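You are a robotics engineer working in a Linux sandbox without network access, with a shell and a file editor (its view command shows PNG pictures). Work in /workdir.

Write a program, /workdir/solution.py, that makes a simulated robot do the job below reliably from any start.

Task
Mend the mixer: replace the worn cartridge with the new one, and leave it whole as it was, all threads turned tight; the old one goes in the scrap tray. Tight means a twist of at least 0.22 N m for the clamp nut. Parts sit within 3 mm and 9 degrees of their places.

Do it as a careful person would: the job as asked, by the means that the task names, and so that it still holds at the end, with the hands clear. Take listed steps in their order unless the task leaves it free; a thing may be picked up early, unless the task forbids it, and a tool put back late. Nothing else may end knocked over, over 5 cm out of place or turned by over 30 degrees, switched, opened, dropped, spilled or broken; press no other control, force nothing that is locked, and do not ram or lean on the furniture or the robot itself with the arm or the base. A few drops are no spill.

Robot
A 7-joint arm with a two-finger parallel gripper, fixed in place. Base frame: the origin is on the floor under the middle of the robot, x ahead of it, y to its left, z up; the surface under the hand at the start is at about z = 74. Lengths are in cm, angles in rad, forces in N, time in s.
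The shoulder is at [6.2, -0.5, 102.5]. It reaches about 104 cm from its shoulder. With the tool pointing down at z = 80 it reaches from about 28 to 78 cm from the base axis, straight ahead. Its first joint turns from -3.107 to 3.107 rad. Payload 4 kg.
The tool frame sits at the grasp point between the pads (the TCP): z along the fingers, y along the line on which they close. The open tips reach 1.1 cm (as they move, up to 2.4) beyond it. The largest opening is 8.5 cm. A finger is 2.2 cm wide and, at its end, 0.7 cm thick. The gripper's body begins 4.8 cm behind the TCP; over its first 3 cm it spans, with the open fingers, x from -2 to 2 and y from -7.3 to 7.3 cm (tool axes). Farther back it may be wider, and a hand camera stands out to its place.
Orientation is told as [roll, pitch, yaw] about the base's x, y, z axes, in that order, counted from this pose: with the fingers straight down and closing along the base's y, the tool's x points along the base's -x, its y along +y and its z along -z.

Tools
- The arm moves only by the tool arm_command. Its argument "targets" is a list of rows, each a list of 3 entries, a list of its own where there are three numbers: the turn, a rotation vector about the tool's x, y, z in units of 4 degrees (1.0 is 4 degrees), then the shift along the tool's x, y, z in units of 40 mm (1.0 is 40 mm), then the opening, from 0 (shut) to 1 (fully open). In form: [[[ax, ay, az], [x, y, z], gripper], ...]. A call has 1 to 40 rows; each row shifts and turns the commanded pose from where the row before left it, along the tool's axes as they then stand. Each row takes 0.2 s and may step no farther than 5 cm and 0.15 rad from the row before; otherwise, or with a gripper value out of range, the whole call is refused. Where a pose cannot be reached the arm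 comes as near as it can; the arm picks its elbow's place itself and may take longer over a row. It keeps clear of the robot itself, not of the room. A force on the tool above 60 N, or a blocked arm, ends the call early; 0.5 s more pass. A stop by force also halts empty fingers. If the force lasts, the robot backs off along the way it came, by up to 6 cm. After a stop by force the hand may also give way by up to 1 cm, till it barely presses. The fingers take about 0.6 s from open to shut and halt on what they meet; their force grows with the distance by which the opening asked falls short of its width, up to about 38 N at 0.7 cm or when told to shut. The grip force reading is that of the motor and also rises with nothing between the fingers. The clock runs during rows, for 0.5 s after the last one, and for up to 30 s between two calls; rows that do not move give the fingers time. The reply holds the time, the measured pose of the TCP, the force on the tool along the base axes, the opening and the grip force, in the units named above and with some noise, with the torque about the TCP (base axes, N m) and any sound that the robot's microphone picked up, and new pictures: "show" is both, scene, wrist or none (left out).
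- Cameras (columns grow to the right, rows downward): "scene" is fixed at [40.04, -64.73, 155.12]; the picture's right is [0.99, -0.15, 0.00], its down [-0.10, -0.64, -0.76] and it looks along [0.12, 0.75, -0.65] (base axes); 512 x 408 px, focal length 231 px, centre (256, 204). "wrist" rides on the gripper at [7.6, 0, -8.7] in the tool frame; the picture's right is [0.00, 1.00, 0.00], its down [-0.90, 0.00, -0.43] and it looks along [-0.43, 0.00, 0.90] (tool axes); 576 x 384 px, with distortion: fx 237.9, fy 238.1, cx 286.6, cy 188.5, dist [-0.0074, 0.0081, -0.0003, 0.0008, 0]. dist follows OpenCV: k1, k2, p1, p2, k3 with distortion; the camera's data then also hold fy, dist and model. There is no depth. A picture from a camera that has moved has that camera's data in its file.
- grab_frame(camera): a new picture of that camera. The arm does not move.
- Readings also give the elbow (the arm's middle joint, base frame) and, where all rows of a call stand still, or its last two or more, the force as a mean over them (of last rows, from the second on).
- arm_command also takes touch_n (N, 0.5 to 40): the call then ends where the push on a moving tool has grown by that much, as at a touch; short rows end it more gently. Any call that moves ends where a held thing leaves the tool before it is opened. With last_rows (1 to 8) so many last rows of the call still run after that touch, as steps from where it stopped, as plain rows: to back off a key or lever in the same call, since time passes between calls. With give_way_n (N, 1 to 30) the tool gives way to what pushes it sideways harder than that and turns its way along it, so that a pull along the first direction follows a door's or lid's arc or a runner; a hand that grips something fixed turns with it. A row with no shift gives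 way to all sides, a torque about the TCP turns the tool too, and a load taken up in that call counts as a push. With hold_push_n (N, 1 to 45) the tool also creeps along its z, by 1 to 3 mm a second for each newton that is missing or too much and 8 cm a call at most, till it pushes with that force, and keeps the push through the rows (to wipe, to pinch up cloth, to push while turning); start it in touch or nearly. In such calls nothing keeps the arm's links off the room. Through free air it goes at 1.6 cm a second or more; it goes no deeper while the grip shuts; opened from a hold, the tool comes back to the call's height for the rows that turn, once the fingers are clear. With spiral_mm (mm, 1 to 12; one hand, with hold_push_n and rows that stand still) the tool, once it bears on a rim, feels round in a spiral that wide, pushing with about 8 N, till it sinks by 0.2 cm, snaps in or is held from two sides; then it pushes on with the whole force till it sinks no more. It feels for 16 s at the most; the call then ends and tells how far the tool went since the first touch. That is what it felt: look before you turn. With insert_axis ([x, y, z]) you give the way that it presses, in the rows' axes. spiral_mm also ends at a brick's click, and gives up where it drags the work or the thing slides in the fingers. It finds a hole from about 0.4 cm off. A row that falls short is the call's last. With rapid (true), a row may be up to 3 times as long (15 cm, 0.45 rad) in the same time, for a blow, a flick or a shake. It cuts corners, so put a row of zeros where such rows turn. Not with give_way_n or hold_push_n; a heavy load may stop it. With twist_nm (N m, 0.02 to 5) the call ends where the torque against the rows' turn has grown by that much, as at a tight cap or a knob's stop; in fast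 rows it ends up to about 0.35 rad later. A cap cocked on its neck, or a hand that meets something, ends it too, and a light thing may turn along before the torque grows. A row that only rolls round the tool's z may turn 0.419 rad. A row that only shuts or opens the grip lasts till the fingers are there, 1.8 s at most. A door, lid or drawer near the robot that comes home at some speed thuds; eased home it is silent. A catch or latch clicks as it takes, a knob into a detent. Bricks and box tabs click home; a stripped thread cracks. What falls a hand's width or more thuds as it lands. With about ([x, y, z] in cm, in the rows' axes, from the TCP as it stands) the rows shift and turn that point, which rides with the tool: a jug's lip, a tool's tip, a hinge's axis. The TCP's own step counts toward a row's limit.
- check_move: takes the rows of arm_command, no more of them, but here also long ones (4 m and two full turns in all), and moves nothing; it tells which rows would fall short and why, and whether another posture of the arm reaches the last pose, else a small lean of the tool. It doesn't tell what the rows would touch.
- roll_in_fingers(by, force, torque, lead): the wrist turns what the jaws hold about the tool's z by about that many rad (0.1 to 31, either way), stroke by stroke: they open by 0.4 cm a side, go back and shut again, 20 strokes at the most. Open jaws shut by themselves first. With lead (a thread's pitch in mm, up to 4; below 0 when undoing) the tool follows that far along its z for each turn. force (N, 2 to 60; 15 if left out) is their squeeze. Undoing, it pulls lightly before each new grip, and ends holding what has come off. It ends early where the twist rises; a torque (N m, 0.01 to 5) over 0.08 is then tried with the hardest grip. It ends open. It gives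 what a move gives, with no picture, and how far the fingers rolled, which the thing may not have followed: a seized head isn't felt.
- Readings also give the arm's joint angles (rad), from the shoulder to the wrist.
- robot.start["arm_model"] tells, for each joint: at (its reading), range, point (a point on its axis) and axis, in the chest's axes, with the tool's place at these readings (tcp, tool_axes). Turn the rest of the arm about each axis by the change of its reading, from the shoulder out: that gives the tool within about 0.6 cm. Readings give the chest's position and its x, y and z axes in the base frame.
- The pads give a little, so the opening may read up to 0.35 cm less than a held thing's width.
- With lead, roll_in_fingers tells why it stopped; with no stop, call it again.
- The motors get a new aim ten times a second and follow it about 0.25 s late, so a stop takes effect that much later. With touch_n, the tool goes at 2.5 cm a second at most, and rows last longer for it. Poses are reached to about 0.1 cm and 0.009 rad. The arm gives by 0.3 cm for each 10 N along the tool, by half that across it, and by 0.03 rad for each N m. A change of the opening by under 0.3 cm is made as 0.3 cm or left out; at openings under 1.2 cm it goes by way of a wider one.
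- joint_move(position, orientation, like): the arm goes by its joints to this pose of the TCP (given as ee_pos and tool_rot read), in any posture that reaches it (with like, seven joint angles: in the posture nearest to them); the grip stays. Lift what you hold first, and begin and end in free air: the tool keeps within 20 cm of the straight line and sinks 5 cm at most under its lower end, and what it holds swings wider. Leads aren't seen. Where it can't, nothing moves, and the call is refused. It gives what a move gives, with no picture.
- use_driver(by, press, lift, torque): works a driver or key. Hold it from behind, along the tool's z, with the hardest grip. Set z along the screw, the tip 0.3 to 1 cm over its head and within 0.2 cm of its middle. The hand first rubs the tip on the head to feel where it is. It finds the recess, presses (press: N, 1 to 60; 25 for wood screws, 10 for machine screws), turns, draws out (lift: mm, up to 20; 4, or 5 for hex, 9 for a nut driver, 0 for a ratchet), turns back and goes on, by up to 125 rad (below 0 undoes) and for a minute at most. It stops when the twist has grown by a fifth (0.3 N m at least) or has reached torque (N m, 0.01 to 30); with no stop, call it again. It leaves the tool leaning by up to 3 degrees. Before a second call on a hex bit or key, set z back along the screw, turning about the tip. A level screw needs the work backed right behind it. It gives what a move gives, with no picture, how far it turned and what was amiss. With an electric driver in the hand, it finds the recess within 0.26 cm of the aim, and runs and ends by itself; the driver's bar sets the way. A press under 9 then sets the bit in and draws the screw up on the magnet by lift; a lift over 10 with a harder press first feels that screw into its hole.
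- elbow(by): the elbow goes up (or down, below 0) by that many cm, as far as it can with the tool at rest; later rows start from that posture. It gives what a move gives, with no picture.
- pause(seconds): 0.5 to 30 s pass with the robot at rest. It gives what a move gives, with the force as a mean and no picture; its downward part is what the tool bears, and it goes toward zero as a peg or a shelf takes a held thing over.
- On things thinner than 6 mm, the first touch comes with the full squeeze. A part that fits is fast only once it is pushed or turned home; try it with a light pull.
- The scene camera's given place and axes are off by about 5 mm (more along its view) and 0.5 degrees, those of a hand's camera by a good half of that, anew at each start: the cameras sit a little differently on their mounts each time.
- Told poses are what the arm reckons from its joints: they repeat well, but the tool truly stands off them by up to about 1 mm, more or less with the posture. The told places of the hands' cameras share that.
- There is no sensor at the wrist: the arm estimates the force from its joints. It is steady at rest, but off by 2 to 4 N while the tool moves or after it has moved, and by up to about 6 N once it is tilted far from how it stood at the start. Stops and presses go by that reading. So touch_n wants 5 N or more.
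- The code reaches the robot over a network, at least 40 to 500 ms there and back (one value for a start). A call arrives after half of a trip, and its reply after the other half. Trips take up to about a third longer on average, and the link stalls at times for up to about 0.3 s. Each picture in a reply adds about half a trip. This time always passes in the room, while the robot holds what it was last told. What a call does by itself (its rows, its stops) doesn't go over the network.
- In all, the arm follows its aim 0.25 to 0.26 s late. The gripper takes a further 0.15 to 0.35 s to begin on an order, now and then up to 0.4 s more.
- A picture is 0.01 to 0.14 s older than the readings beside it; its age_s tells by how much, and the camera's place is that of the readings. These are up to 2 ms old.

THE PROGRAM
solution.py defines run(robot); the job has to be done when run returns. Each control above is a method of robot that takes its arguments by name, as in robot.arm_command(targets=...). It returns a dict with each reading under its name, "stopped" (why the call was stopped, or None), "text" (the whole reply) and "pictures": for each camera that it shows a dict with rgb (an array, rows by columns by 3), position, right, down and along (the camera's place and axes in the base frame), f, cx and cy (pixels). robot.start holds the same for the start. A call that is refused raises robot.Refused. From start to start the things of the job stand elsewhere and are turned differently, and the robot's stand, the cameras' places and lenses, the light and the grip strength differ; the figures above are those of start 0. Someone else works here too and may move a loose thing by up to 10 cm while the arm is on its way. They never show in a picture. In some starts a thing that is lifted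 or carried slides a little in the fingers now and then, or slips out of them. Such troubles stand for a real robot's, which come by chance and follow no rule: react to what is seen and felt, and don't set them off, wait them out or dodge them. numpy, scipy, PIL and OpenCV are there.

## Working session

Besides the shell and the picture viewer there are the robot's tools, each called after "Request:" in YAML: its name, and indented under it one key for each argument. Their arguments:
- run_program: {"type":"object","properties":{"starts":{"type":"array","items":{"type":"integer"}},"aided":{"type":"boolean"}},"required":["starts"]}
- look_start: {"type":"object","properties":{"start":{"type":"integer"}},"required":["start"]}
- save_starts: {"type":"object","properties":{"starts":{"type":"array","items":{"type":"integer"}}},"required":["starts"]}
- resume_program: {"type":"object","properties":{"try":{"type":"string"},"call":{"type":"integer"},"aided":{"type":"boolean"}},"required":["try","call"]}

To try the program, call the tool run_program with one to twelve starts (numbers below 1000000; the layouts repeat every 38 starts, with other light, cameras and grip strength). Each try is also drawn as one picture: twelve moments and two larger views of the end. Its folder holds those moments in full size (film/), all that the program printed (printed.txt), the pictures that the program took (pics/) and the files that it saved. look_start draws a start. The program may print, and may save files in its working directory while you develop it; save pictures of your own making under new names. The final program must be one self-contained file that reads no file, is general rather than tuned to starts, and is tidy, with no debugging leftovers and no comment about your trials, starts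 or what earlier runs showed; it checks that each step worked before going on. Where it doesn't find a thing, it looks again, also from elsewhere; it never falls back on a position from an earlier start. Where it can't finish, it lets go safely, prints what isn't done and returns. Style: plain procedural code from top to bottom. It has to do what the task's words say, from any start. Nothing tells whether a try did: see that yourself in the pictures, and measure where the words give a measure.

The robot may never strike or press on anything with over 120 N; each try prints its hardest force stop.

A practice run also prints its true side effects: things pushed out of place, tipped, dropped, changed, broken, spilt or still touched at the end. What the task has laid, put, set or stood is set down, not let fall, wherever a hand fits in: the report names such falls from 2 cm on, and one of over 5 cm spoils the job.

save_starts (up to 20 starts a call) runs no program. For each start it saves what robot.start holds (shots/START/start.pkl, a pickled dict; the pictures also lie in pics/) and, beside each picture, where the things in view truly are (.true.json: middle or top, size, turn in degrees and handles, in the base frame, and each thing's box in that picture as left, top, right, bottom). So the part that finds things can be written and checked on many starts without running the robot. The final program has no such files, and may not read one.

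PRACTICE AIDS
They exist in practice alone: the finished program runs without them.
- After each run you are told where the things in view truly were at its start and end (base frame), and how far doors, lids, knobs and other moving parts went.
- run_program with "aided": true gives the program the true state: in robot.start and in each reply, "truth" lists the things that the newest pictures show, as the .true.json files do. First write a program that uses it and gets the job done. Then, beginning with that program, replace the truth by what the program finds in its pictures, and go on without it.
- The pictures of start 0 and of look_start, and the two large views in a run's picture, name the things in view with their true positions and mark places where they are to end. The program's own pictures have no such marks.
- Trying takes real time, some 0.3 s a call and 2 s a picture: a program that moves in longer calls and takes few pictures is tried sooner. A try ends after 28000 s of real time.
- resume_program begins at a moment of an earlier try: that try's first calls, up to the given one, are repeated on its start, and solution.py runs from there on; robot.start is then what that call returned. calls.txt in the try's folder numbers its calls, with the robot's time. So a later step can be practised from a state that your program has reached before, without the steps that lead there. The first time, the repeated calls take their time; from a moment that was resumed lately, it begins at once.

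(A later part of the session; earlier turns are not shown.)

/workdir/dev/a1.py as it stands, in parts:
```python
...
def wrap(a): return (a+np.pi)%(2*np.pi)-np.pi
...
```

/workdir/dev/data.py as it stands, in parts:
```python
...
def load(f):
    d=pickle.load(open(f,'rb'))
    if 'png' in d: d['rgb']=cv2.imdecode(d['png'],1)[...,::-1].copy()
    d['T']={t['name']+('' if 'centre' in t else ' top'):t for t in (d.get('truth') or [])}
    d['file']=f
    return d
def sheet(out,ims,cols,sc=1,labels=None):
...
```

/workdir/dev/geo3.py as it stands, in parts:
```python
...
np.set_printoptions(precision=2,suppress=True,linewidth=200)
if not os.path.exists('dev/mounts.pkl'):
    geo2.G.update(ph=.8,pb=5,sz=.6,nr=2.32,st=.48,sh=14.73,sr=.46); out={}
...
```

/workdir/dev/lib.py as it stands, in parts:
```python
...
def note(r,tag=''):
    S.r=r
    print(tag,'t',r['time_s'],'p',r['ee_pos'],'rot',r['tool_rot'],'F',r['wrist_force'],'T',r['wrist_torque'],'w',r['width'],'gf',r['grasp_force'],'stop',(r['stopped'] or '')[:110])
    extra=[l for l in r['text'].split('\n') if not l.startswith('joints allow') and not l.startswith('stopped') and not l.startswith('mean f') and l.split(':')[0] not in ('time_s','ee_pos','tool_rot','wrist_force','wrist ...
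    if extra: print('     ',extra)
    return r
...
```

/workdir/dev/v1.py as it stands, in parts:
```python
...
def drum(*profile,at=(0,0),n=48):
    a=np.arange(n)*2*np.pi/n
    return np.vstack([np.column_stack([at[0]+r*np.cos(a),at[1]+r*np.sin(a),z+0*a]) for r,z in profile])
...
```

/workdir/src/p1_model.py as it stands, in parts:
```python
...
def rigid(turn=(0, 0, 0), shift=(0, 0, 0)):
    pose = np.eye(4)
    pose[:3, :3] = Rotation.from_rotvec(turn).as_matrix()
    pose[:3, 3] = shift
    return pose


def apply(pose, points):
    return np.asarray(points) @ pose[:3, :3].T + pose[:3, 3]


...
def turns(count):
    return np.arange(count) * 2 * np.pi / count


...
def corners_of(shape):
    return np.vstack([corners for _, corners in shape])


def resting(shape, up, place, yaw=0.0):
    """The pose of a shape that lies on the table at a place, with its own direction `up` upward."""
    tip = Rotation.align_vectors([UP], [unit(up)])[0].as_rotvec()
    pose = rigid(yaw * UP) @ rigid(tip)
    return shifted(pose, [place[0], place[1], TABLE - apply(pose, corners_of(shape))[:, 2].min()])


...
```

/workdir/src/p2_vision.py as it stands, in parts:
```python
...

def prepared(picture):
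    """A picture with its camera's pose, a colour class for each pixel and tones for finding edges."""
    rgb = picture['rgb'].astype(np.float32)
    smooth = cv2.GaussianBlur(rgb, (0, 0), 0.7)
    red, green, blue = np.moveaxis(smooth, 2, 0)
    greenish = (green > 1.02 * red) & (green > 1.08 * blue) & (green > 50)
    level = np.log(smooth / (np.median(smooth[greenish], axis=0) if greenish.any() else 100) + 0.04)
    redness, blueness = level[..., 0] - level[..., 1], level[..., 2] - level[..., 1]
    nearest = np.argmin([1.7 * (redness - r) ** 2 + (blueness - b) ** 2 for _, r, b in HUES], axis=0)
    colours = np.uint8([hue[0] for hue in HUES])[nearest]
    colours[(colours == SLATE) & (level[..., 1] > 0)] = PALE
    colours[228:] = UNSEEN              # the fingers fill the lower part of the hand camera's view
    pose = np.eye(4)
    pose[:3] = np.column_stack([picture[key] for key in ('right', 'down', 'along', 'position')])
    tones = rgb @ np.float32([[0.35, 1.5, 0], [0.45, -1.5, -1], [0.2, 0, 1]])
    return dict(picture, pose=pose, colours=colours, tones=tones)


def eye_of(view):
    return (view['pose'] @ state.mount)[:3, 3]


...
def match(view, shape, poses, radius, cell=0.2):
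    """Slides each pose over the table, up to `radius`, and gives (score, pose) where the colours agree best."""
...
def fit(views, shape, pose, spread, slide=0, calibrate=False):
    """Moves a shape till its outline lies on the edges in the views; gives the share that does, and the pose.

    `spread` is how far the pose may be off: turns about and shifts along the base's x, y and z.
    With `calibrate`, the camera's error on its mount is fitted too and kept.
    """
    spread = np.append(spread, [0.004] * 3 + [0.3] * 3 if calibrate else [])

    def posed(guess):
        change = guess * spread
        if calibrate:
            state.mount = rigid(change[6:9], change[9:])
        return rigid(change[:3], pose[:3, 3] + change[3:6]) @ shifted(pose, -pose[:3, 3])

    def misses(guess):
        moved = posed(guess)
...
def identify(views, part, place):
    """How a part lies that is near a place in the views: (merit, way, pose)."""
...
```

View /tmp/a.png

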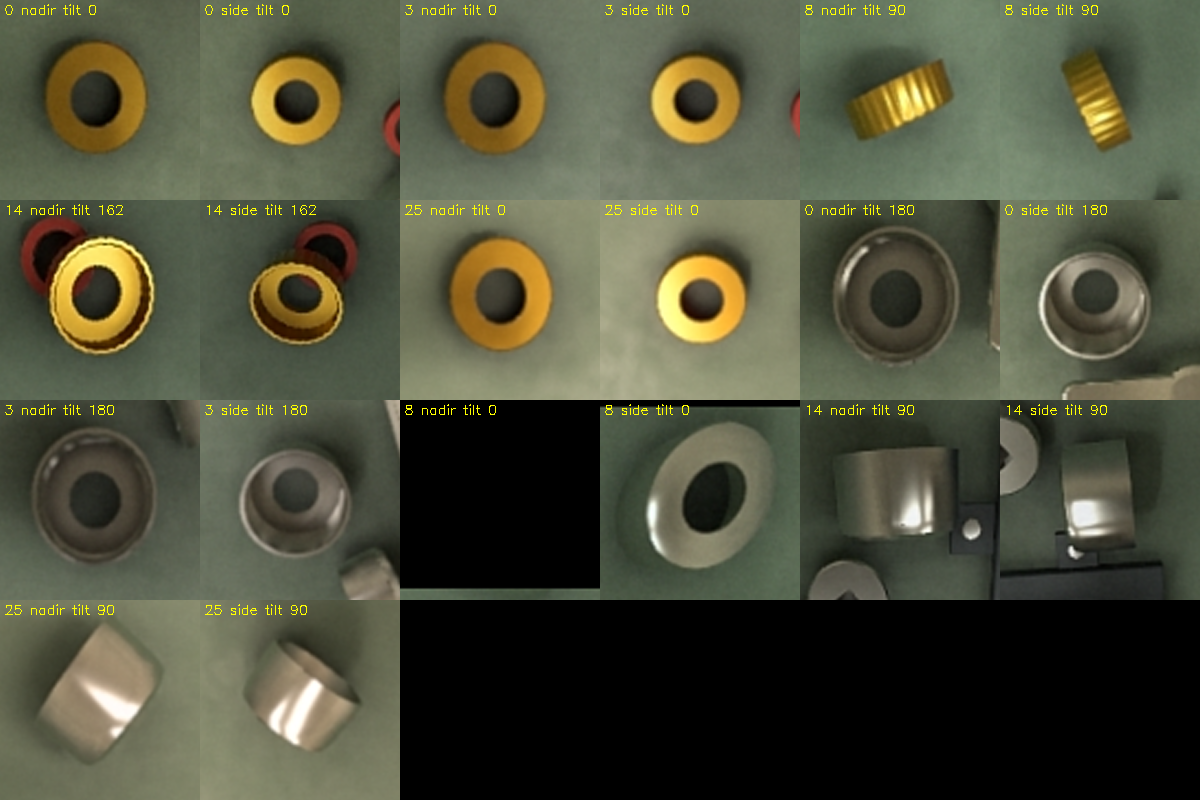

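```bash
cd /workdir && cat > /tmp/t4.py <<'E'
exec(open('dev/off.py').read())
MO=pickle.load(open('dev/mounts.pkl','rb'))
print(np.round(MO[0],4))
import re,os
ims=[];labs=[]
for name in sys.argv[1:]:
  part=PARTS[name]; tn=TN.get(name,name)
  for s in MO:
    x=MO[s]; state.mount=rigid(x[4:7],x[7:10])
    fs=[glob.glob(f'runs/015_start{s}/*_{tag}_{tn.replace(" ","")}.pkl') for tag in ('nadir','side')]
    if not all(fs): continue
    ds=[load(f[0]) for f in fs]; t=ds[0]['T'].get(tn) or ds[1]['T'].get(tn)
    views=[prepared(d) for d in ds]
    place=t['centre'] if t else views[0]['position']
    LOG.clear(); t0=time.time()
    merit,way,pose=identify(views,part,np.array(place[:2]))
    tilt=np.degrees(np.arccos(way.up[2]))
    mid=apply(pose,(corners_of(part.shape).min(0)+corners_of(part.shape).max(0))/2)
    print(name,s,'merit %.2f tilt %.0f'%(merit,tilt),'true',t and (t['tilt'],t['yaw']),'err',t and (mid-t['centre']),'%.1fs'%(time.time()-t0),' | '.join(l.split(']')[1].split('[')[0] for l in LOG))
    for v in views: ims.append(ov(v,part.shape,pose,160)); labs.append(f"{s} {merit:.2f} {tilt:.0f}")
sheet('/tmp/a.png',ims,8,1,labs)
E
rm -f /tmp/a.png; python /tmp/t4.py lever 'trim dome'
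```

```text
[67.51 14.02 74.   -0.   -0.    0.   -0.    0.17 -0.04  0.03]
lever 0 merit 0.83 tilt 0 true (0, -92.0) err [-0.04  0.02 -0.1 ] 0.7s  0.85 0.96  |  0.48 0.94  |  0.4 0.95  |  0.31 0.67  |  0.4 0.73 
lever 2 merit 0.35 tilt 90 true (90, -2.0) err [-0.82  0.19  0.01] 0.7s  0.41 0.48  |  0.39 0.51  |  0.39 0.49  |  0.45 0.6  |  0.2 0.44 
lever 3 merit 0.41 tilt 90 true (90, 116.0) err [-0.21  0.25  0.01] 0.7s  0.22 0.48  |  0.21 0.48  |  0.21 0.48  |  0.35 0.55  |  0.48 0.72 
lever 6 merit 0.87 tilt 175 true (175, -88.0) err [0.02 0.03 0.1 ] 0.7s  0.52 0.83  |  0.53 0.85  |  0.93 0.88  |  0.31 0.6  |  0.43 0.67 
lever 8 merit 0.83 tilt 175 true (175, -83.0) err [ 0.06 -0.02  0.1 ] 0.7s  0.36 0.82  |  0.56 0.86  |  0.86 0.93  |  0.32 0.6  |  0.35 0.75 
lever 11 merit 0.94 tilt 175 true (175, -110.0) err [0.05 0.03 0.1 ] 0.7s  0.61 0.94  |  0.63 0.94  |  0.95 0.98  |  0.31 0.7  |  0.43 0.7 
lever 12 merit 0.76 tilt 175 true (175, -81.0) err [ 0.01 -0.01  0.1 ] 0.7s  0.12 0.51  |  0.42 0.72  |  0.87 0.77  |  0.19 0.55  |  0.2 0.53 
lever 13 merit 0.57 tilt 27 true (28, 72.0) err [-0.14 -0.19 -0.03] 0.7s  0.37 0.8  |  0.63 0.82  |  0.49 0.85  |  0.32 0.71  |  0.37 0.67 
lever 14 merit 0.82 tilt 175 true (175, 38.0) err [ 0.07 -0.09  0.1 ] 0.7s  0.57 0.92  |  0.54 0.92  |  0.84 0.96  |  0.4 0.7  |  0.37 0.65 
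lever 20 merit 0.53 tilt 90 true (90, -53.0) err [0.21 0.1  0.01] 0.7s  0.2 0.52  |  0.17 0.51  |  0.23 0.51  |  0.31 0.61  |  0.59 0.8 
lever 25 merit 0.46 tilt 90 true (90, 135.0) err [ 0.3  -0.32  0.01] 0.7s  0.36 0.6  |  0.31 0.6  |  0.26 0.58  |  0.27 0.59  |  0.57 0.66 
trim dome 0 merit 0.79 tilt 180 true (180, -44.0) err [ 0.01 -0.   -0.06] 0.1s  0.65 0.97  |  0.27 0.51  |  0.8 0.98 
trim dome 2 merit 0.00 tilt 90 true None err None 0.1s  0.0 0.0  |  0.02 0.0  |  0.0 0.0 
trim dome 3 merit 0.77 tilt 180 true (180, -100.0) err [ 0.01  0.04 -0.06] 0.1s  0.59 0.98  |  0.42 0.6  |  0.78 0.99 
trim dome 6 merit 0.00 tilt 90 true None err None 0.1s  0.0 0.0  |  0.0 0.0  |  0.0 0.0 
trim dome 8 merit 0.02 tilt 90 true (0, -81.0) err [-6.87 -8.58  1.04] 0.1s  0.03 0.0  |  0.06 0.08  |  0.02 0.0 
trim dome 11 merit 0.87 tilt 0 true (0, -123.0) err [-0.06  0.04 -0.06] 0.1s  0.91 0.91  |  0.3 0.67  |  0.47 0.83 
trim dome 12 merit 0.00 tilt 0 true None err None 0.1s  0.06 0.0  |  0.06 0.0  |  0.06 0.0 
trim dome 13 merit 0.87 tilt 0 true (0, -78.0) err [-0.02 -0.04 -0.06] 0.1s  0.89 0.95  |  0.37 0.66  |  0.47 0.88 
trim dome 14 merit 0.24 tilt 90 true (90, -87.0) err [-5.53  3.15  0.04] 0.1s  0.25 0.54  |  0.28 0.73  |  0.21 0.53 
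trim dome 20 merit 0.80 tilt 180 true (180, -154.0) err [-0.06 -0.04 -0.06] 0.1s  0.51 0.98  |  0.38 0.59  |  0.8 0.98 
trim dome 25 merit 0.59 tilt 90 true (90, 95.0) err [ 0.02 -0.01 -0.06] 0.1s  0.24 0.62  |  0.65 0.81  |  0.2 0.66 
```

View /tmp/a.png

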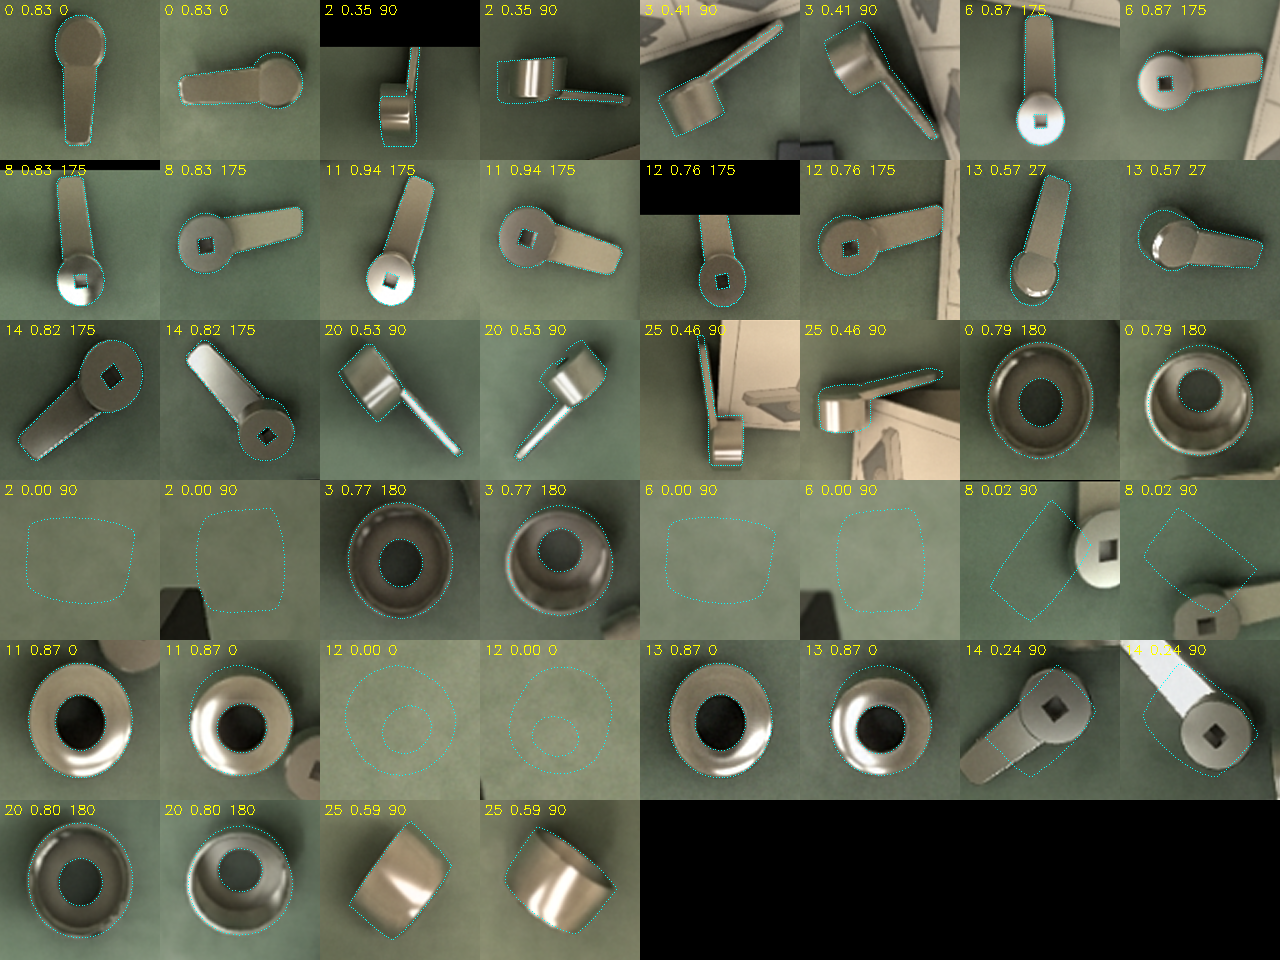

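```bash
cd /workdir && rm -f /tmp/a.png; python /tmp/t4.py 'limit ring' 'clamp nut' 'worn cartridge' 'new cartridge'
```

```text
[67.51 14.02 74.   -0.   -0.    0.   -0.    0.17 -0.04  0.03]
limit ring 0 merit 0.91 tilt 0 true (0, -87.0) err [ 0.01  0.06 -0.02] 0.1s  0.96 0.9  |  0.23 0.47 
limit ring 2 merit 0.00 tilt 0 true None err None 0.1s  0.0 0.0  |  0.0 0.0 
limit ring 3 merit 0.93 tilt 0 true (180, -92.0) err [-0.01  0.02 -0.02] 0.1s  0.97 0.91  |  0.29 0.48 
limit ring 6 merit 0.00 tilt 0 true None err None 0.1s  0.0 0.0  |  0.0 0.0 
limit ring 8 merit 0.93 tilt 90 true (90, -97.0) err [ 0.02  0.02 -0.  ] 0.1s  0.18 0.36  |  0.97 0.92 
limit ring 11 merit 0.91 tilt 0 true (180, -92.0) err [-0.08  0.03 -0.02] 0.1s  0.95 0.92  |  0.31 0.44 
limit ring 12 merit 0.00 tilt 0 true None err None 0.1s  0.11 0.0  |  0.1 0.0 
limit ring 13 merit 0.91 tilt 0 true (180, -85.0) err [ 0.   -0.06 -0.02] 0.1s  0.96 0.91  |  0.26 0.43 
limit ring 14 merit 0.91 tilt 0 true (0, -88.0) err [ 0.02 -0.05 -0.02] 0.1s  0.94 0.93  |  0.23 0.45 
limit ring 20 merit 0.96 tilt 0 true (0, 179.0) err [ 0.01 -0.1  -0.02] 0.1s  1.0 0.93  |  0.3 0.47 
limit ring 25 merit 0.91 tilt 0 true (0, -118.0) err [ 0.06 -0.03 -0.02] 0.1s  0.96 0.91  |  0.31 0.42 
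clamp nut 0 merit 0.88 tilt 0 true (0, 89.0) err [-0.01  0.03 -0.07] 0.1s  0.91 0.94  |  0.19 0.53  |  0.8 0.94 
clamp nut 3 merit 0.87 tilt 0 true (0, 89.0) err [-0.02  0.07 -0.07] 0.1s  0.91 0.92  |  0.17 0.51  |  0.8 0.92 
clamp nut 8 merit 0.89 tilt 90 true (90, -67.0) err [ 0.02 -0.06 -0.05] 0.1s  0.23 0.38  |  0.98 0.82  |  0.23 0.37 
clamp nut 11 merit 0.89 tilt 0 true (0, 96.0) err [-0.1   0.07 -0.07] 0.1s  0.92 0.94  |  0.21 0.52  |  0.78 0.93 
clamp nut 12 merit 0.86 tilt 0 true (0, -98.0) err [ 0.06  0.03 -0.07] 0.1s  0.89 0.94  |  0.24 0.51  |  0.77 0.93 
clamp nut 13 merit 0.90 tilt 0 true (0, 91.0) err [-0.03 -0.05 -0.07] 0.1s  0.92 0.95  |  0.22 0.53  |  0.74 0.94 
clamp nut 14 merit 0.59 tilt 0 true (162, 84.0) err [ 0.06 -0.07 -0.77] 0.1s  0.73 0.66  |  0.37 0.49  |  0.71 0.67 
clamp nut 20 merit 0.00 tilt 0 true None err None 0.1s  0.01 0.0  |  0.01 0.0  |  0.01 0.0 
clamp nut 25 merit 0.88 tilt 0 true (0, -137.0) err [ 0.04 -0.03 -0.07] 0.1s  0.91 0.92  |  0.23 0.5  |  0.79 0.92 
worn cartridge 0 merit 0.80 tilt 0 true (0, -86.0) err [ 0.04  0.01 -0.03] 0.2s  0.81 0.97  |  0.23 0.54 
worn cartridge 3 merit 0.75 tilt 0 true (0, -88.0) err [ 0.01  0.04 -0.03] 0.2s  0.76 0.97  |  0.18 0.54 
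worn cartridge 8 merit 0.86 tilt 90 true (90, 49.0) err [-0.01 -0.05 -0.  ] 0.2s  0.58 0.76  |  0.87 0.99 
worn cartridge 11 merit 0.85 tilt 0 true (0, -91.0) err [ 0.01  0.02 -0.03] 0.2s  0.86 0.98  |  0.23 0.54 
worn cartridge 12 merit 0.14 tilt 0 true None err None 0.2s  0.23 0.37  |  0.18 0.56 
worn cartridge 13 merit 0.94 tilt 90 true (90, 70.0) err [-0.03 -0.03 -0.  ] 0.2s  0.64 0.76  |  0.94 0.98 
worn cartridge 14 merit 0.79 tilt 0 true (0, -90.0) err [ 0.01 -0.09 -0.03] 0.2s  0.81 0.96  |  0.23 0.53 
worn cartridge 20 merit 0.15 tilt 90 true None err None 0.2s  0.2 0.38  |  0.2 0.57 
worn cartridge 25 merit 0.69 tilt 90 true (90, 169.0) err [-0.09  0.07  0.1 ] 0.2s  0.46 0.61  |  0.76 0.83 
new cartridge 0 merit 0.81 tilt 0 true (0, -120.0) err [ 0.02  0.01 -0.03] 0.3s  0.95 0.73  |  0.16 0.09 
new cartridge 3 merit 0.79 tilt 0 true (0, 108.0) err [-0.01 -0.04 -0.02] 0.3s  0.93 0.72  |  0.19 0.08 
new cartridge 8 merit 0.80 tilt 0 true (0, 91.0) err [-0.09  0.02 -0.02] 0.3s  0.95 0.72  |  0.17 0.09 
new cartridge 11 merit 0.84 tilt 0 true (0, -50.0) err [-0.06 -0.02 -0.03] 0.3s  0.97 0.76  |  0.22 0.09 
new cartridge 12 merit 0.81 tilt 0 true None err None 0.3s  0.96 0.72  |  0.25 0.13 
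new cartridge 13 merit 0.76 tilt 0 true (0, -58.0) err [-0.06  0.05 -0.02] 0.3s  0.92 0.69  |  0.24 0.09 
new cartridge 14 merit 0.79 tilt 0 true (0, -32.0) err [ 0.03 -0.07 -0.03] 0.3s  0.91 0.74  |  0.19 0.09 
new cartridge 20 merit 0.78 tilt 0 true (0, -100.0) err [ 0.05 -0.02 -0.02] 0.3s  0.94 0.69  |  0.17 0.09 
new cartridge 25 merit 0.79 tilt 0 true (0, 127.0) err [ 0.04 -0.02 -0.02] 0.3s  0.92 0.73  |  0.25 0.12 
```

```bash
cd /workdir && cat > /tmp/t5.py <<'E'
exec(open('dev/off.py').read())
MO=pickle.load(open('dev/mounts.pkl','rb'))
ims=[];labs=[]
for name in ('new cartridge','lever'):
  part=PARTS[name]; tn=TN.get(name,name)
  for s in MO:
    x=MO[s]; state.mount=rigid(x[4:7],x[7:10])
    fs=[glob.glob(f'runs/015_start{s}/*_{tag}_{tn.replace(" ","")}.pkl') for tag in ('nadir','side')]
    if not all(fs): continue
    ds=[load(f[0]) for f in fs]; t=ds[0]['T'].get(tn) or ds[1]['T'].get(tn) or truth_mixer(s)[1][tn]
    if t['tilt']>1: continue
    views=[prepared(d) for d in ds]
    merit,way,pose=identify(views,part,np.array(t['centre'][:2]))
    e=np.degrees(wrap(np.arctan2(pose[1,0],pose[0,0])-np.radians(t['yaw']+90)))
    sc=[match(views[0],part.shape,[pose@rigid(a*UP)],0.2,0.1)[0] for a in turns(4)]
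    sh=[fit(views,part.shape,pose@rigid(a*UP),ON_TABLE)[0] for a in turns(4)]
    print(name,s,'yaw err %.1f'%e,np.array(sc),np.array(sh))
    for v in views: ims.append(ov(v,part.shape,pose,200,4)); labs.append(f"{s} {merit:.2f}")
sheet('/tmp/a.png',ims,6,1,labs)
E
rm -f /tmp/a.png; python /tmp/t5.py
```

```text
new cartridge 0 yaw err 0.1 [0.72 0.59 0.59 0.61] [0.95 0.85 0.85 0.87]
new cartridge 3 yaw err 0.8 [0.71 0.59 0.6  0.61] [0.93 0.83 0.83 0.83]
new cartridge 8 yaw err -0.3 [0.71 0.59 0.58 0.6 ] [0.95 0.9  0.86 0.87]
new cartridge 11 yaw err -0.1 [0.75 0.63 0.63 0.61] [0.97 0.89 0.88 0.86]
new cartridge 12 yaw err -0.1 [0.71 0.6  0.6  0.6 ] [0.96 0.86 0.87 0.88]
new cartridge 13 yaw err 7.4 [0.69 0.64 0.61 0.63] [0.91 0.89 0.87 0.86]
new cartridge 14 yaw err 0.5 [0.74 0.63 0.63 0.62] [0.91 0.84 0.85 0.82]
new cartridge 20 yaw err 0.4 [0.68 0.59 0.59 0.6 ] [0.94 0.86 0.9  0.85]
new cartridge 25 yaw err 1.3 [0.72 0.6  0.6  0.6 ] [0.92 0.82 0.82 0.84]
lever 0 yaw err 0.2 [0.95 0.43 0.21 0.42] [0.85 0.26 0.32 0.27]
```

View /tmp/a.png

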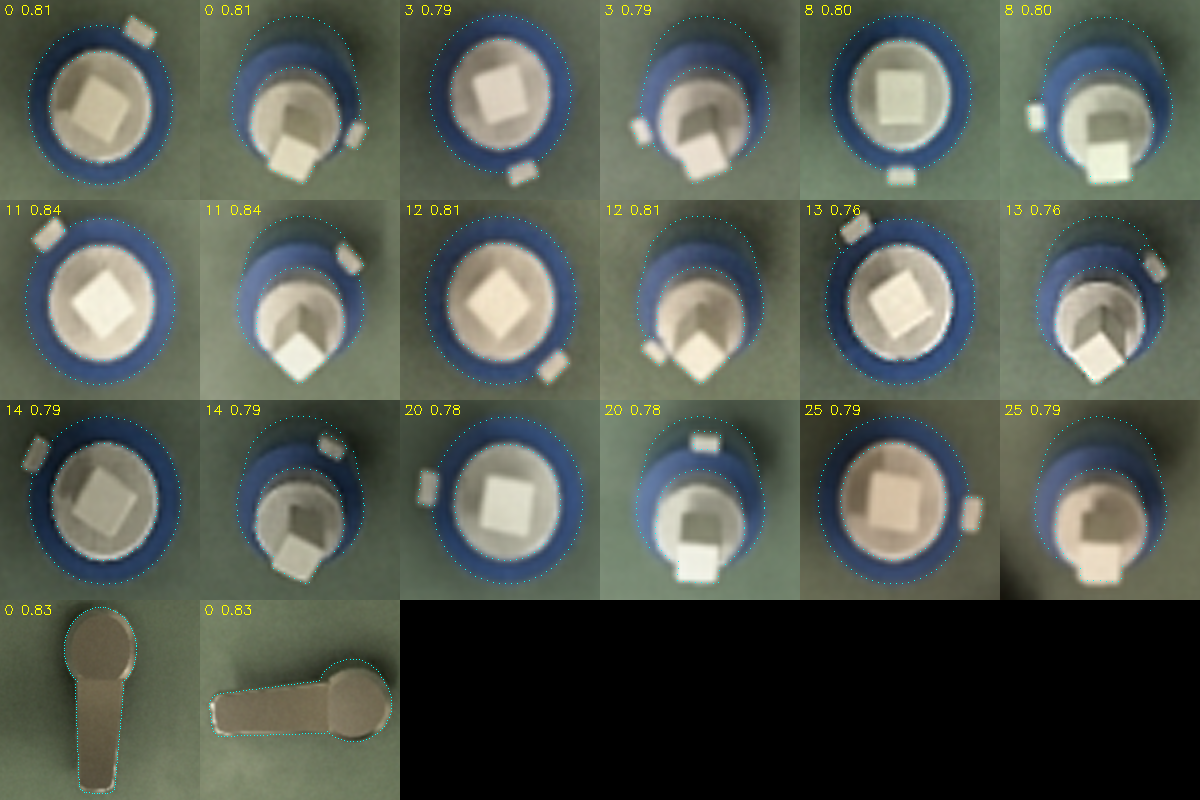

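```bash
cd /workdir && python - <<'E'
s=open('src/p2_vision.py').read()
s=s.replace("def prepared(picture):","def prepared(picture, fingers_from=228):").replace("colours[228:] = UNSEEN              # the fingers fill the lower part of the hand camera's view","colours[fingers_from:] = UNSEEN     # the fingers fill the lower part of the hand camera's view")
open('src/p2_vision.py','w').write(s)
E
cat > /tmp/t6.py <<'E'
exec(open('dev/off.py').read())
for s in range(38):
    st=pickle.load(open(f'shots/{s}/start.pkl','rb'))
    tr=[t for c in('scene','wrist') for t in json.load(open(f'shots/{s}/pics/000_{c}.true.json'))['things'] if t['name']=='scrap tray']
    tp=np.array(tr[0].get('top') or tr[0].get('centre'))
    out=[]
    t0=time.time()
    for c,ff in(('scene',999),('wrist',228)):
        v=prepared(st['pictures'][c],ff)
        sc,p=match(v,[(RED,drum((6,0),(6,3)))],[resting(TRAY,UP,(SHOULDER[0]+40,0))],110,1.0)
        out.append('%.2f %5.1f'%(sc,norm(p[:2,3]-tp[:2])))
    print(s,out,'%.1f'%(time.time()-t0))
E
python /tmp/t6.py
```

```text
0 ['0.41   2.5', '0.39   2.7'] 0.1
1 ['0.51   2.7', '0.13   8.6'] 0.0
2 ['0.33   3.0', '0.29   5.9'] 0.0
3 ['0.54   0.6', '0.46   2.7'] 0.0
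4 ['0.40   2.5', '0.05   8.7'] 0.0
5 ['0.44   3.6', '0.39   4.5'] 0.0
6 ['0.49   3.6', '0.46   3.6'] 0.0
7 ['0.48   1.9', '0.09   9.7'] 0.0
8 ['0.39   2.7', '0.00 167.7'] 0.0
9 ['0.51   1.4', '0.40   3.7'] 0.0
10 ['0.36   1.9', '0.31   3.8'] 0.0
11 ['0.39   6.5', '0.05   9.9'] 0.0
12 ['0.38   2.2', '0.00 151.2'] 0.0
13 ['0.26   4.2', '0.24   7.1'] 0.0
14 ['0.51   1.6', '0.04  12.4'] 0.0
15 ['0.42   2.4', '0.44   3.7'] 0.0
16 ['0.49   1.9', '0.28   5.7'] 0.0
17 ['0.49   2.2', '0.45   3.8'] 0.0
18 ['0.48   1.7', '0.41   3.6'] 0.0
19 ['0.46   3.9', '0.36   4.8'] 0.0
20 ['0.32   7.2', '0.50   2.5'] 0.0
21 ['0.46   2.1', '0.22   6.0'] 0.0
22 ['0.47   1.7', '0.16   8.8'] 0.0
23 ['0.47   1.7', '0.43   3.4'] 0.0
24 ['0.40   5.4', '0.41   3.9'] 0.0
25 ['0.46   3.2', '0.44   3.8'] 0.0
26 ['0.49   2.0', '0.00 162.0'] 0.0
27 ['0.46   2.4', '0.45   3.6'] 0.0
28 ['0.47   1.8', '0.23   7.7'] 0.0
29 ['0.48   1.9', '0.38   4.3'] 0.0
30 ['0.40   3.6', '0.19   7.9'] 0.0
31 ['0.46   2.3', '0.49   3.6'] 0.0
32 ['0.46   2.9', '0.48   2.8'] 0.0
33 ['0.47   3.1', '0.04  12.0'] 0.0
34 ['0.41   4.1', '0.14   8.9'] 0.0
35 ['0.43   3.4', '0.00 150.5'] 0.0
36 ['0.47   3.0', '0.44   2.4'] 0.0
37 ['0.46   1.8', '0.17   8.6'] 0.0
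```

```bash
cd /workdir && cat > /tmp/t7.py <<'E'
exec(open('dev/off.py').read())
for r in sorted(glob.glob('runs/01[45]_*')):
    s=int(r.split('start')[1]); M,T=truth_mixer(s); out=[]
    for f in sorted(glob.glob(r+'/*survey.pkl')+glob.glob(r+'/*_all.pkl')):
        v=prepared(load(f)); t0=time.time()
        e=eye_of(v)
        sc,p=match(v,[(SLATE,drum((5.5,0),(5.5,0.8)))],[resting(PLATE,UP,e)],45,0.5)
        sc2,p2=match(v,MIXER,[resting(MIXER,UP,p[:3,3],a) for a in turns(72)],4,0.25)
        out.append('%.2f %4.1f  > %.2f %4.1f %4.0f (%.1fs)'%(sc,norm(p[:2,3]-M[:2,3]),sc2,norm(p2[:2,3]-M[:2,3]),np.degrees(wrap(np.arctan2(p2[1,0],p2[0,0])-np.arctan2(M[1,0],M[0,0]))),time.time()-t0))
    print(r[5:],out)
E
python /tmp/t7.py
```

```text
014_start1 ['0.23  0.2  > 0.57  0.2    0 (0.3s)']
014_start10 ['0.25  0.6  > 0.38  0.3    0 (0.3s)']
014_start2 ['0.25  0.6  > 0.39  0.2    0 (0.3s)']
014_start21 ['0.23  1.2  > 0.47  0.4    0 (0.3s)']
014_start25 ['0.23  0.6  > 0.50  0.2    0 (0.3s)']
014_start3 ['0.25  0.3  > 0.55  0.2    0 (0.3s)']
014_start35 ['0.23  0.8  > 0.45  0.4    0 (0.3s)']
014_start4 ['0.24  0.8  > 0.44  0.7    0 (0.3s)']
014_start5 ['0.25  0.3  > 0.44  0.2    0 (0.3s)']
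014_start6 ['0.25  0.3  > 0.48  0.5    0 (0.3s)']
014_start7 ['0.25  0.4  > 0.50  0.4    0 (0.3s)']
014_start8 []
015_start0 ['0.20  0.2  > 0.37  0.2    0 (0.3s)', '0.24  1.2  > 0.54  0.3    0 (0.3s)', '0.35  4.2  > 0.44  1.1    0 (0.3s)']
015_start11 ['0.20  0.2  > 0.46  0.2    0 (0.3s)', '0.22  1.3  > 0.46  0.3    0 (0.3s)', '0.36  3.8  > 0.49  0.9    0 (0.3s)']
015_start12 ['0.19  0.2  > 0.40  0.1    0 (0.3s)', '0.23  0.9  > 0.53  0.2    0 (0.3s)', '0.39  3.9  > 0.52  0.7    0 (0.3s)']
015_start13 ['0.20  0.2  > 0.42  0.2    0 (0.3s)', '0.24  1.7  > 0.52  0.6    0 (0.3s)', '0.39  3.7  > 0.46  0.7    0 (0.3s)']
015_start14 ['0.20  0.2  > 0.43  0.2    0 (0.3s)', '0.25  1.2  > 0.51  0.5    0 (0.3s)', '0.28  3.4  > 0.50  1.1   -5 (0.3s)']
015_start2 ['0.20  0.3  > 0.44  0.3    0 (0.3s)', '0.23  1.2  > 0.49  0.5    0 (0.3s)']
015_start20 ['0.22  0.2  > 0.42  0.3    0 (0.3s)', '0.25  1.2  > 0.50  0.2    0 (0.3s)', '0.34  4.2  > 0.52  1.1    0 (0.3s)']
015_start22 ['0.19  0.3  > 0.46  0.7    0 (0.3s)', '0.22  3.0  > 0.37  0.4    0 (0.3s)', '0.28  5.6  > 0.19  3.5  -35 (0.3s)']
015_start25 ['0.19  0.9  > 0.45  0.2    0 (0.3s)', '0.22  1.2  > 0.45  0.4    0 (0.3s)', '0.31  2.6  > 0.33  1.1   15 (0.3s)']
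015_start3 ['0.20  0.5  > 0.37  0.3    0 (0.3s)', '0.24  1.4  > 0.52  0.3    0 (0.3s)', '0.33  4.3  > 0.50  1.2    0 (0.3s)']
015_start6 ['0.21  0.3  > 0.42  0.6    0 (0.3s)', '0.25  1.7  > 0.53  0.8    0 (0.3s)']
015_start8 ['0.21  0.4  > 0.36  0.2    0 (0.3s)', '0.23  0.4  > 0.46  0.1    0 (0.3s)', '0.29  5.9  > 0.16  4.1  -35 (0.3s)']
```

```bash
cd /workdir && cat > /tmp/t8.py <<'E'
exec(open('dev/off.py').read())
MO=pickle.load(open('dev/mounts.pkl','rb'))
hd=lambda p: np.arctan2(p[1,0],p[0,0])
def mv(): return np.append(Rotation.from_matrix(state.mount[:3,:3]).as_rotvec()*57.3,state.mount[:3,3])
for r in sorted(glob.glob('runs/015_*')):
    s=int(r.split('start')[1]); M,T=truth_mixer(s); state.mount=np.eye(4)
    sv=[prepared(load(f)) for f in sorted(glob.glob(r+'/*survey.pkl'))]
    cv=[prepared(load(f)) for f in sorted(glob.glob(r+'/*_calib.pkl'))]
    rv=[prepared(load(f)) for f in sorted(glob.glob(r+'/*_ringcal.pkl'))]
    t0=time.time()
    sc,p=match(sv[0],[(SLATE,drum((5.5,0),(5.5,0.8)))],[resting(PLATE,UP,eye_of(sv[0]))],45,0.5)
    sc2,p=match(cv[0],MIXER,[resting(MIXER,UP,p[:3,3],a) for a in turns(72)],5,0.25)
    e0=p[:2,3]-M[:2,3]
    sh0,p=fit(cv,MIXER,p,ON_TABLE,slide=7,calibrate=True)
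    sh1,p=fit(cv,MIXER,p,ON_TABLE,calibrate=True)
    print(s,'match %.2f'%sc2,e0,'share %.2f %.2f'%(sh0,sh1),p[:2,3]-M[:2,3],'%.2f'%np.degrees(wrap(hd(p)-hd(M))),mv(),'%.1fs'%(time.time()-t0))
    fs=[glob.glob(f'runs/015_start{s}/*_{tag}_newcartridge.pkl') for tag in ('nadir','side')]
    ds=[load(f[0]) for f in fs]; t=T['new cartridge']
    m1=identify([prepared(d) for d in ds],PARTS['new cartridge'],np.array(t['centre'][:2]))[0]
    fs=[glob.glob(f'runs/015_start{s}/*_{tag}_mixerlever.pkl') for tag in ('nadir','side')]
    ds=[load(f[0]) for f in fs]; t=ds[0]['T']['mixer lever']
    m2=identify([prepared(d) for d in ds],PARTS['lever'],np.array(t['centre'][:2]))[0]
    t0=time.time()
    sh0,p=fit(rv,OPENED_MIXER,p,ON_TABLE,slide=7,calibrate=True)
    sh1,p=fit(rv,OPENED_MIXER,p,ON_TABLE,calibrate=True)
    print('   merit %.2f %.2f'%(m1,m2),'     share %.2f %.2f'%(sh0,sh1),p[:2,3]-M[:2,3],'%.2f'%np.degrees(wrap(hd(p)-hd(M))),mv(),'%.1fs'%(time.time()-t0), s in MO and np.append(MO[s][4:7]*57.3,MO[s][7:10]))
E
python /tmp/t8.py
```

```text
0 match 0.52 [-0.04  0.14] share 0.67 0.67 [0.   0.02] -0.11 [-0.    0.06 -0.04  0.18  0.    0.12] 0.5s
   merit 0.81 0.80      share 0.80 0.80 [0.01 0.02] -0.10 [-0.14  0.1  -0.04  0.17 -0.04  0.04] 0.4s [-0.11  0.11 -0.06  0.17 -0.04  0.03]
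11 match 0.47 [0.23 0.06] share 0.73 0.73 [-0.04  0.03] -0.06 [-0.07  0.    0.03  0.04  0.17  0.06] 0.5s
   merit 0.83 0.94      share 0.83 0.83 [-0.03  0.05] -0.05 [-0.11  0.11  0.09 -0.03  0.18  0.  ] 0.4s [-0.09  0.1   0.09 -0.02  0.19  0.  ]
12 match 0.44 [0.01 0.09] share 0.63 0.63 [ 0.01 -0.  ] -0.00 [ 0.03  0.03  0.05  0.14 -0.14  0.25] 0.5s
   merit 0.81 0.75      share 0.80 0.80 [0.01 0.01] 0.04 [ 0.01  0.03  0.09  0.16 -0.13  0.18] 0.4s [ 0.03  0.03  0.1   0.16 -0.12  0.18]
13 match 0.41 [0.42 0.02] share 0.75 0.76 [-0.01 -0.  ] 0.17 [-0.08  0.04  0.04  0.1   0.22  0.22] 0.5s
   merit 0.75 0.56      share 0.84 0.84 [0.   0.01] 0.19 [-0.04  0.06  0.09  0.1   0.26  0.16] 0.4s [-0.02  0.06  0.12  0.1   0.27  0.16]
14 match 0.40 [0.15 0.05] share 0.65 0.65 [ 0.01 -0.09] 0.19 [-0.05  0.01  0.1   0.12  0.12  0.04] 0.6s
   merit 0.75 0.83      share 0.78 0.78 [ 0.01 -0.04] 0.06 [ 0.03 -0.27  0.15  0.23  0.16  0.02] 0.4s [ 0.03 -0.28  0.16  0.23  0.16  0.03]
2 match 0.50 [0.34 0.07] share 0.69 0.69 [-0.   -0.02] 0.05 [-0.04  0.04  0.06  0.15  0.35 -0.15] 0.5sTraceback (most recent call last):
  File "/tmp/t8.py", line 18, in <module>
    ds=[load(f[0]) for f in fs]; t=T['new cartridge']
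             ~^^^
IndexError: list index out of range
```

```bash
cd /workdir && sed -i "s/    ds=\[load(f\[0\]) for f in fs\]; t=T\['new cartridge'\]/    if not all(fs): fs=[[sorted(glob.glob(r+'\/*_calib.pkl'))[0]]]*2\n    ds=[load(f[0]) for f in fs]; t=T['new cartridge']/" /tmp/t8.py && python /tmp/t8.py
```

```text
0 match 0.52 [-0.04  0.14] share 0.67 0.67 [0.   0.02] -0.11 [-0.    0.06 -0.04  0.18  0.    0.12] 0.5s
   merit 0.81 0.80      share 0.80 0.80 [0.01 0.02] -0.10 [-0.14  0.1  -0.04  0.17 -0.04  0.04] 0.4s [-0.11  0.11 -0.06  0.17 -0.04  0.03]
11 match 0.47 [0.23 0.06] share 0.73 0.73 [-0.04  0.03] -0.06 [-0.07  0.    0.03  0.04  0.17  0.06] 0.5s
   merit 0.83 0.94      share 0.83 0.83 [-0.03  0.05] -0.05 [-0.11  0.11  0.09 -0.03  0.18  0.  ] 0.4s [-0.09  0.1   0.09 -0.02  0.19  0.  ]
12 match 0.44 [0.01 0.09] share 0.63 0.63 [ 0.01 -0.  ] -0.00 [ 0.03  0.03  0.05  0.14 -0.14  0.25] 0.5s
   merit 0.81 0.75      share 0.80 0.80 [0.01 0.01] 0.04 [ 0.01  0.03  0.09  0.16 -0.13  0.18] 0.4s [ 0.03  0.03  0.1   0.16 -0.12  0.18]
13 match 0.41 [0.42 0.02] share 0.75 0.76 [-0.01 -0.  ] 0.17 [-0.08  0.04  0.04  0.1   0.22  0.22] 0.5s
   merit 0.75 0.56      share 0.84 0.84 [0.   0.01] 0.19 [-0.04  0.06  0.09  0.1   0.26  0.16] 0.4s [-0.02  0.06  0.12  0.1   0.27  0.16]
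14 match 0.40 [0.15 0.05] share 0.65 0.65 [ 0.01 -0.09] 0.19 [-0.05  0.01  0.1   0.12  0.12  0.04] 0.5s
   merit 0.75 0.83      share 0.78 0.78 [ 0.01 -0.04] 0.06 [ 0.03 -0.27  0.15  0.23  0.16  0.02] 0.4s [ 0.03 -0.28  0.16  0.23  0.16  0.03]
2 match 0.50 [0.34 0.07] share 0.69 0.69 [-0.   -0.02] 0.05 [-0.04  0.04  0.06  0.15  0.35 -0.15] 0.5s
   merit 0.58 0.31      share 0.83 0.83 [ 0.   -0.02] 0.10 [ 0.15  0.07  0.15  0.1   0.48 -0.18] 0.4s [ 0.19  0.08  0.16  0.1   0.49 -0.18]
20 match 0.49 [0.1  0.03] share 0.68 0.68 [-0.01 -0.02] -0.02 [ 0.02  0.02  0.15  0.17  0.07 -0.25] 0.5s
   merit 0.78 0.52      share 0.83 0.83 [ 0.   -0.02] 0.04 [-0.08 -0.05  0.16  0.2   0.04 -0.38] 0.4s [-0.05 -0.05  0.16  0.2   0.04 -0.38]
22 match 0.49 [0.31 0.39] share 0.40 0.17 [ 0.06 -0.17] -0.69 [-0.06  0.    0.   -0.02  0.09  0.15] 0.5s
   merit 0.54 0.43      share 0.67 0.23 [ 0.06 -0.1 ] 0.16 [-0.22 -0.06  0.01 -0.06 -0.06  0.14] 0.4s False
25 match 0.47 [-0.19 -0.25] share 0.70 0.70 [-0.06  0.02] 0.12 [ 0.02 -0.02  0.07 -0.02  0.14 -0.02] 0.5s
   merit 0.79 0.45      share 0.81 0.81 [-0.06 -0.01] 0.02 [ 0.05  0.02  0.25 -0.07  0.2  -0.11] 0.4s [ 0.08  0.02  0.25 -0.07  0.21 -0.11]
3 match 0.51 [-0.03  0.32] share 0.63 0.63 [-0.02  0.07] -0.10 [ 0.04  0.06 -0.    0.16  0.06 -0.04] 0.5s
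   merit 0.75 0.42      share 0.78 0.78 [0.   0.05] -0.08 [ 0.3   0.   -0.05  0.21  0.21 -0.09] 0.4s [ 0.33  0.01 -0.04  0.21  0.22 -0.09]
6 match 0.44 [0.31 0.33] share 0.58 0.58 [0.01 0.12] 0.07 [-0.07  0.06 -0.01  0.2   0.34 -0.05] 0.5s
   merit 0.58 0.86      share 0.77 0.77 [0.01 0.1 ] -0.11 [-0.25  0.01  0.05  0.21  0.27 -0.16] 0.4s [-0.24  0.03  0.04  0.21  0.28 -0.16]
8 match 0.42 [-0.15  0.2 ] share 0.65 0.65 [-0.01 -0.02] 0.06 [ 0.01  0.04  0.02  0.12  0.04 -0.17] 0.5s
   merit 0.80 0.80      share 0.80 0.80 [-0.01 -0.  ] 0.17 [-0.01  0.14 -0.07  0.07  0.06 -0.27] 0.4s [ 0.01  0.14 -0.08  0.07  0.06 -0.27]
```

```bash
cd /workdir && python - <<'E'
s=open('src/p2_vision.py').read()
s=s.replace("""    spread = np.append(spread, [0.004] * 3 + [0.3] * 3 if calibrate else [])
""","""    spread, mount = np.append(spread, [0.004] * 3 + [0.3] * 3 if calibrate else []), state.mount
""").replace("state.mount = rigid(change[6:9], change[9:])","state.mount = mount @ rigid(change[6:9], change[9:])")
open('src/p2_vision.py','w').write(s)
E
sed -i "s/runs\/015_\*/runs\/015_start2*/" /tmp/t8.py; cat >> /tmp/t8.py <<'E'
    if s==22: sheet('/tmp/a.png',[ov(v,OPENED_MIXER[:5],p,330) for v in rv],3)
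E
rm -f /tmp/a.png; python /tmp/t8.py
```

```text
2 match 0.50 [0.34 0.07] share 0.69 0.69 [-0.   -0.02] 0.03 [-0.    0.03  0.08  0.15  0.37 -0.16] 0.5s
   merit 0.58 0.31      share 0.83 0.83 [ 0.   -0.02] 0.08 [ 0.18  0.07  0.17  0.1   0.49 -0.18] 0.4s [ 0.19  0.08  0.16  0.1   0.49 -0.18]
20 match 0.49 [0.1  0.03] share 0.68 0.68 [-0.01 -0.02] -0.09 [ 0.04  0.    0.22  0.17  0.08 -0.26] 0.5s
   merit 0.78 0.51      share 0.83 0.83 [ 0.   -0.02] 0.03 [-0.09 -0.06  0.17  0.2   0.03 -0.38] 0.4s [-0.05 -0.05  0.16  0.2   0.04 -0.38]
22 match 0.49 [0.31 0.39] share 0.40 0.40 [-0.01 -0.08] -0.22 [-0.09  0.11  0.02  0.42  0.24  0.26] 0.5s
   merit 0.74 0.76      share 0.67 0.67 [ 0.04 -0.09] -0.06 [-0.23  0.26 -0.09  0.34  0.18  0.19] 0.4s False
25 match 0.47 [-0.19 -0.25] share 0.70 0.70 [-0.06  0.02] 0.07 [ 0.07 -0.03  0.12 -0.02  0.17 -0.01] 0.5s
   merit 0.79 0.45      share 0.81 0.81 [-0.06 -0.01] -0.02 [ 0.06  0.02  0.28 -0.08  0.2  -0.11] 0.4s [ 0.08  0.02  0.25 -0.07  0.21 -0.11]
```

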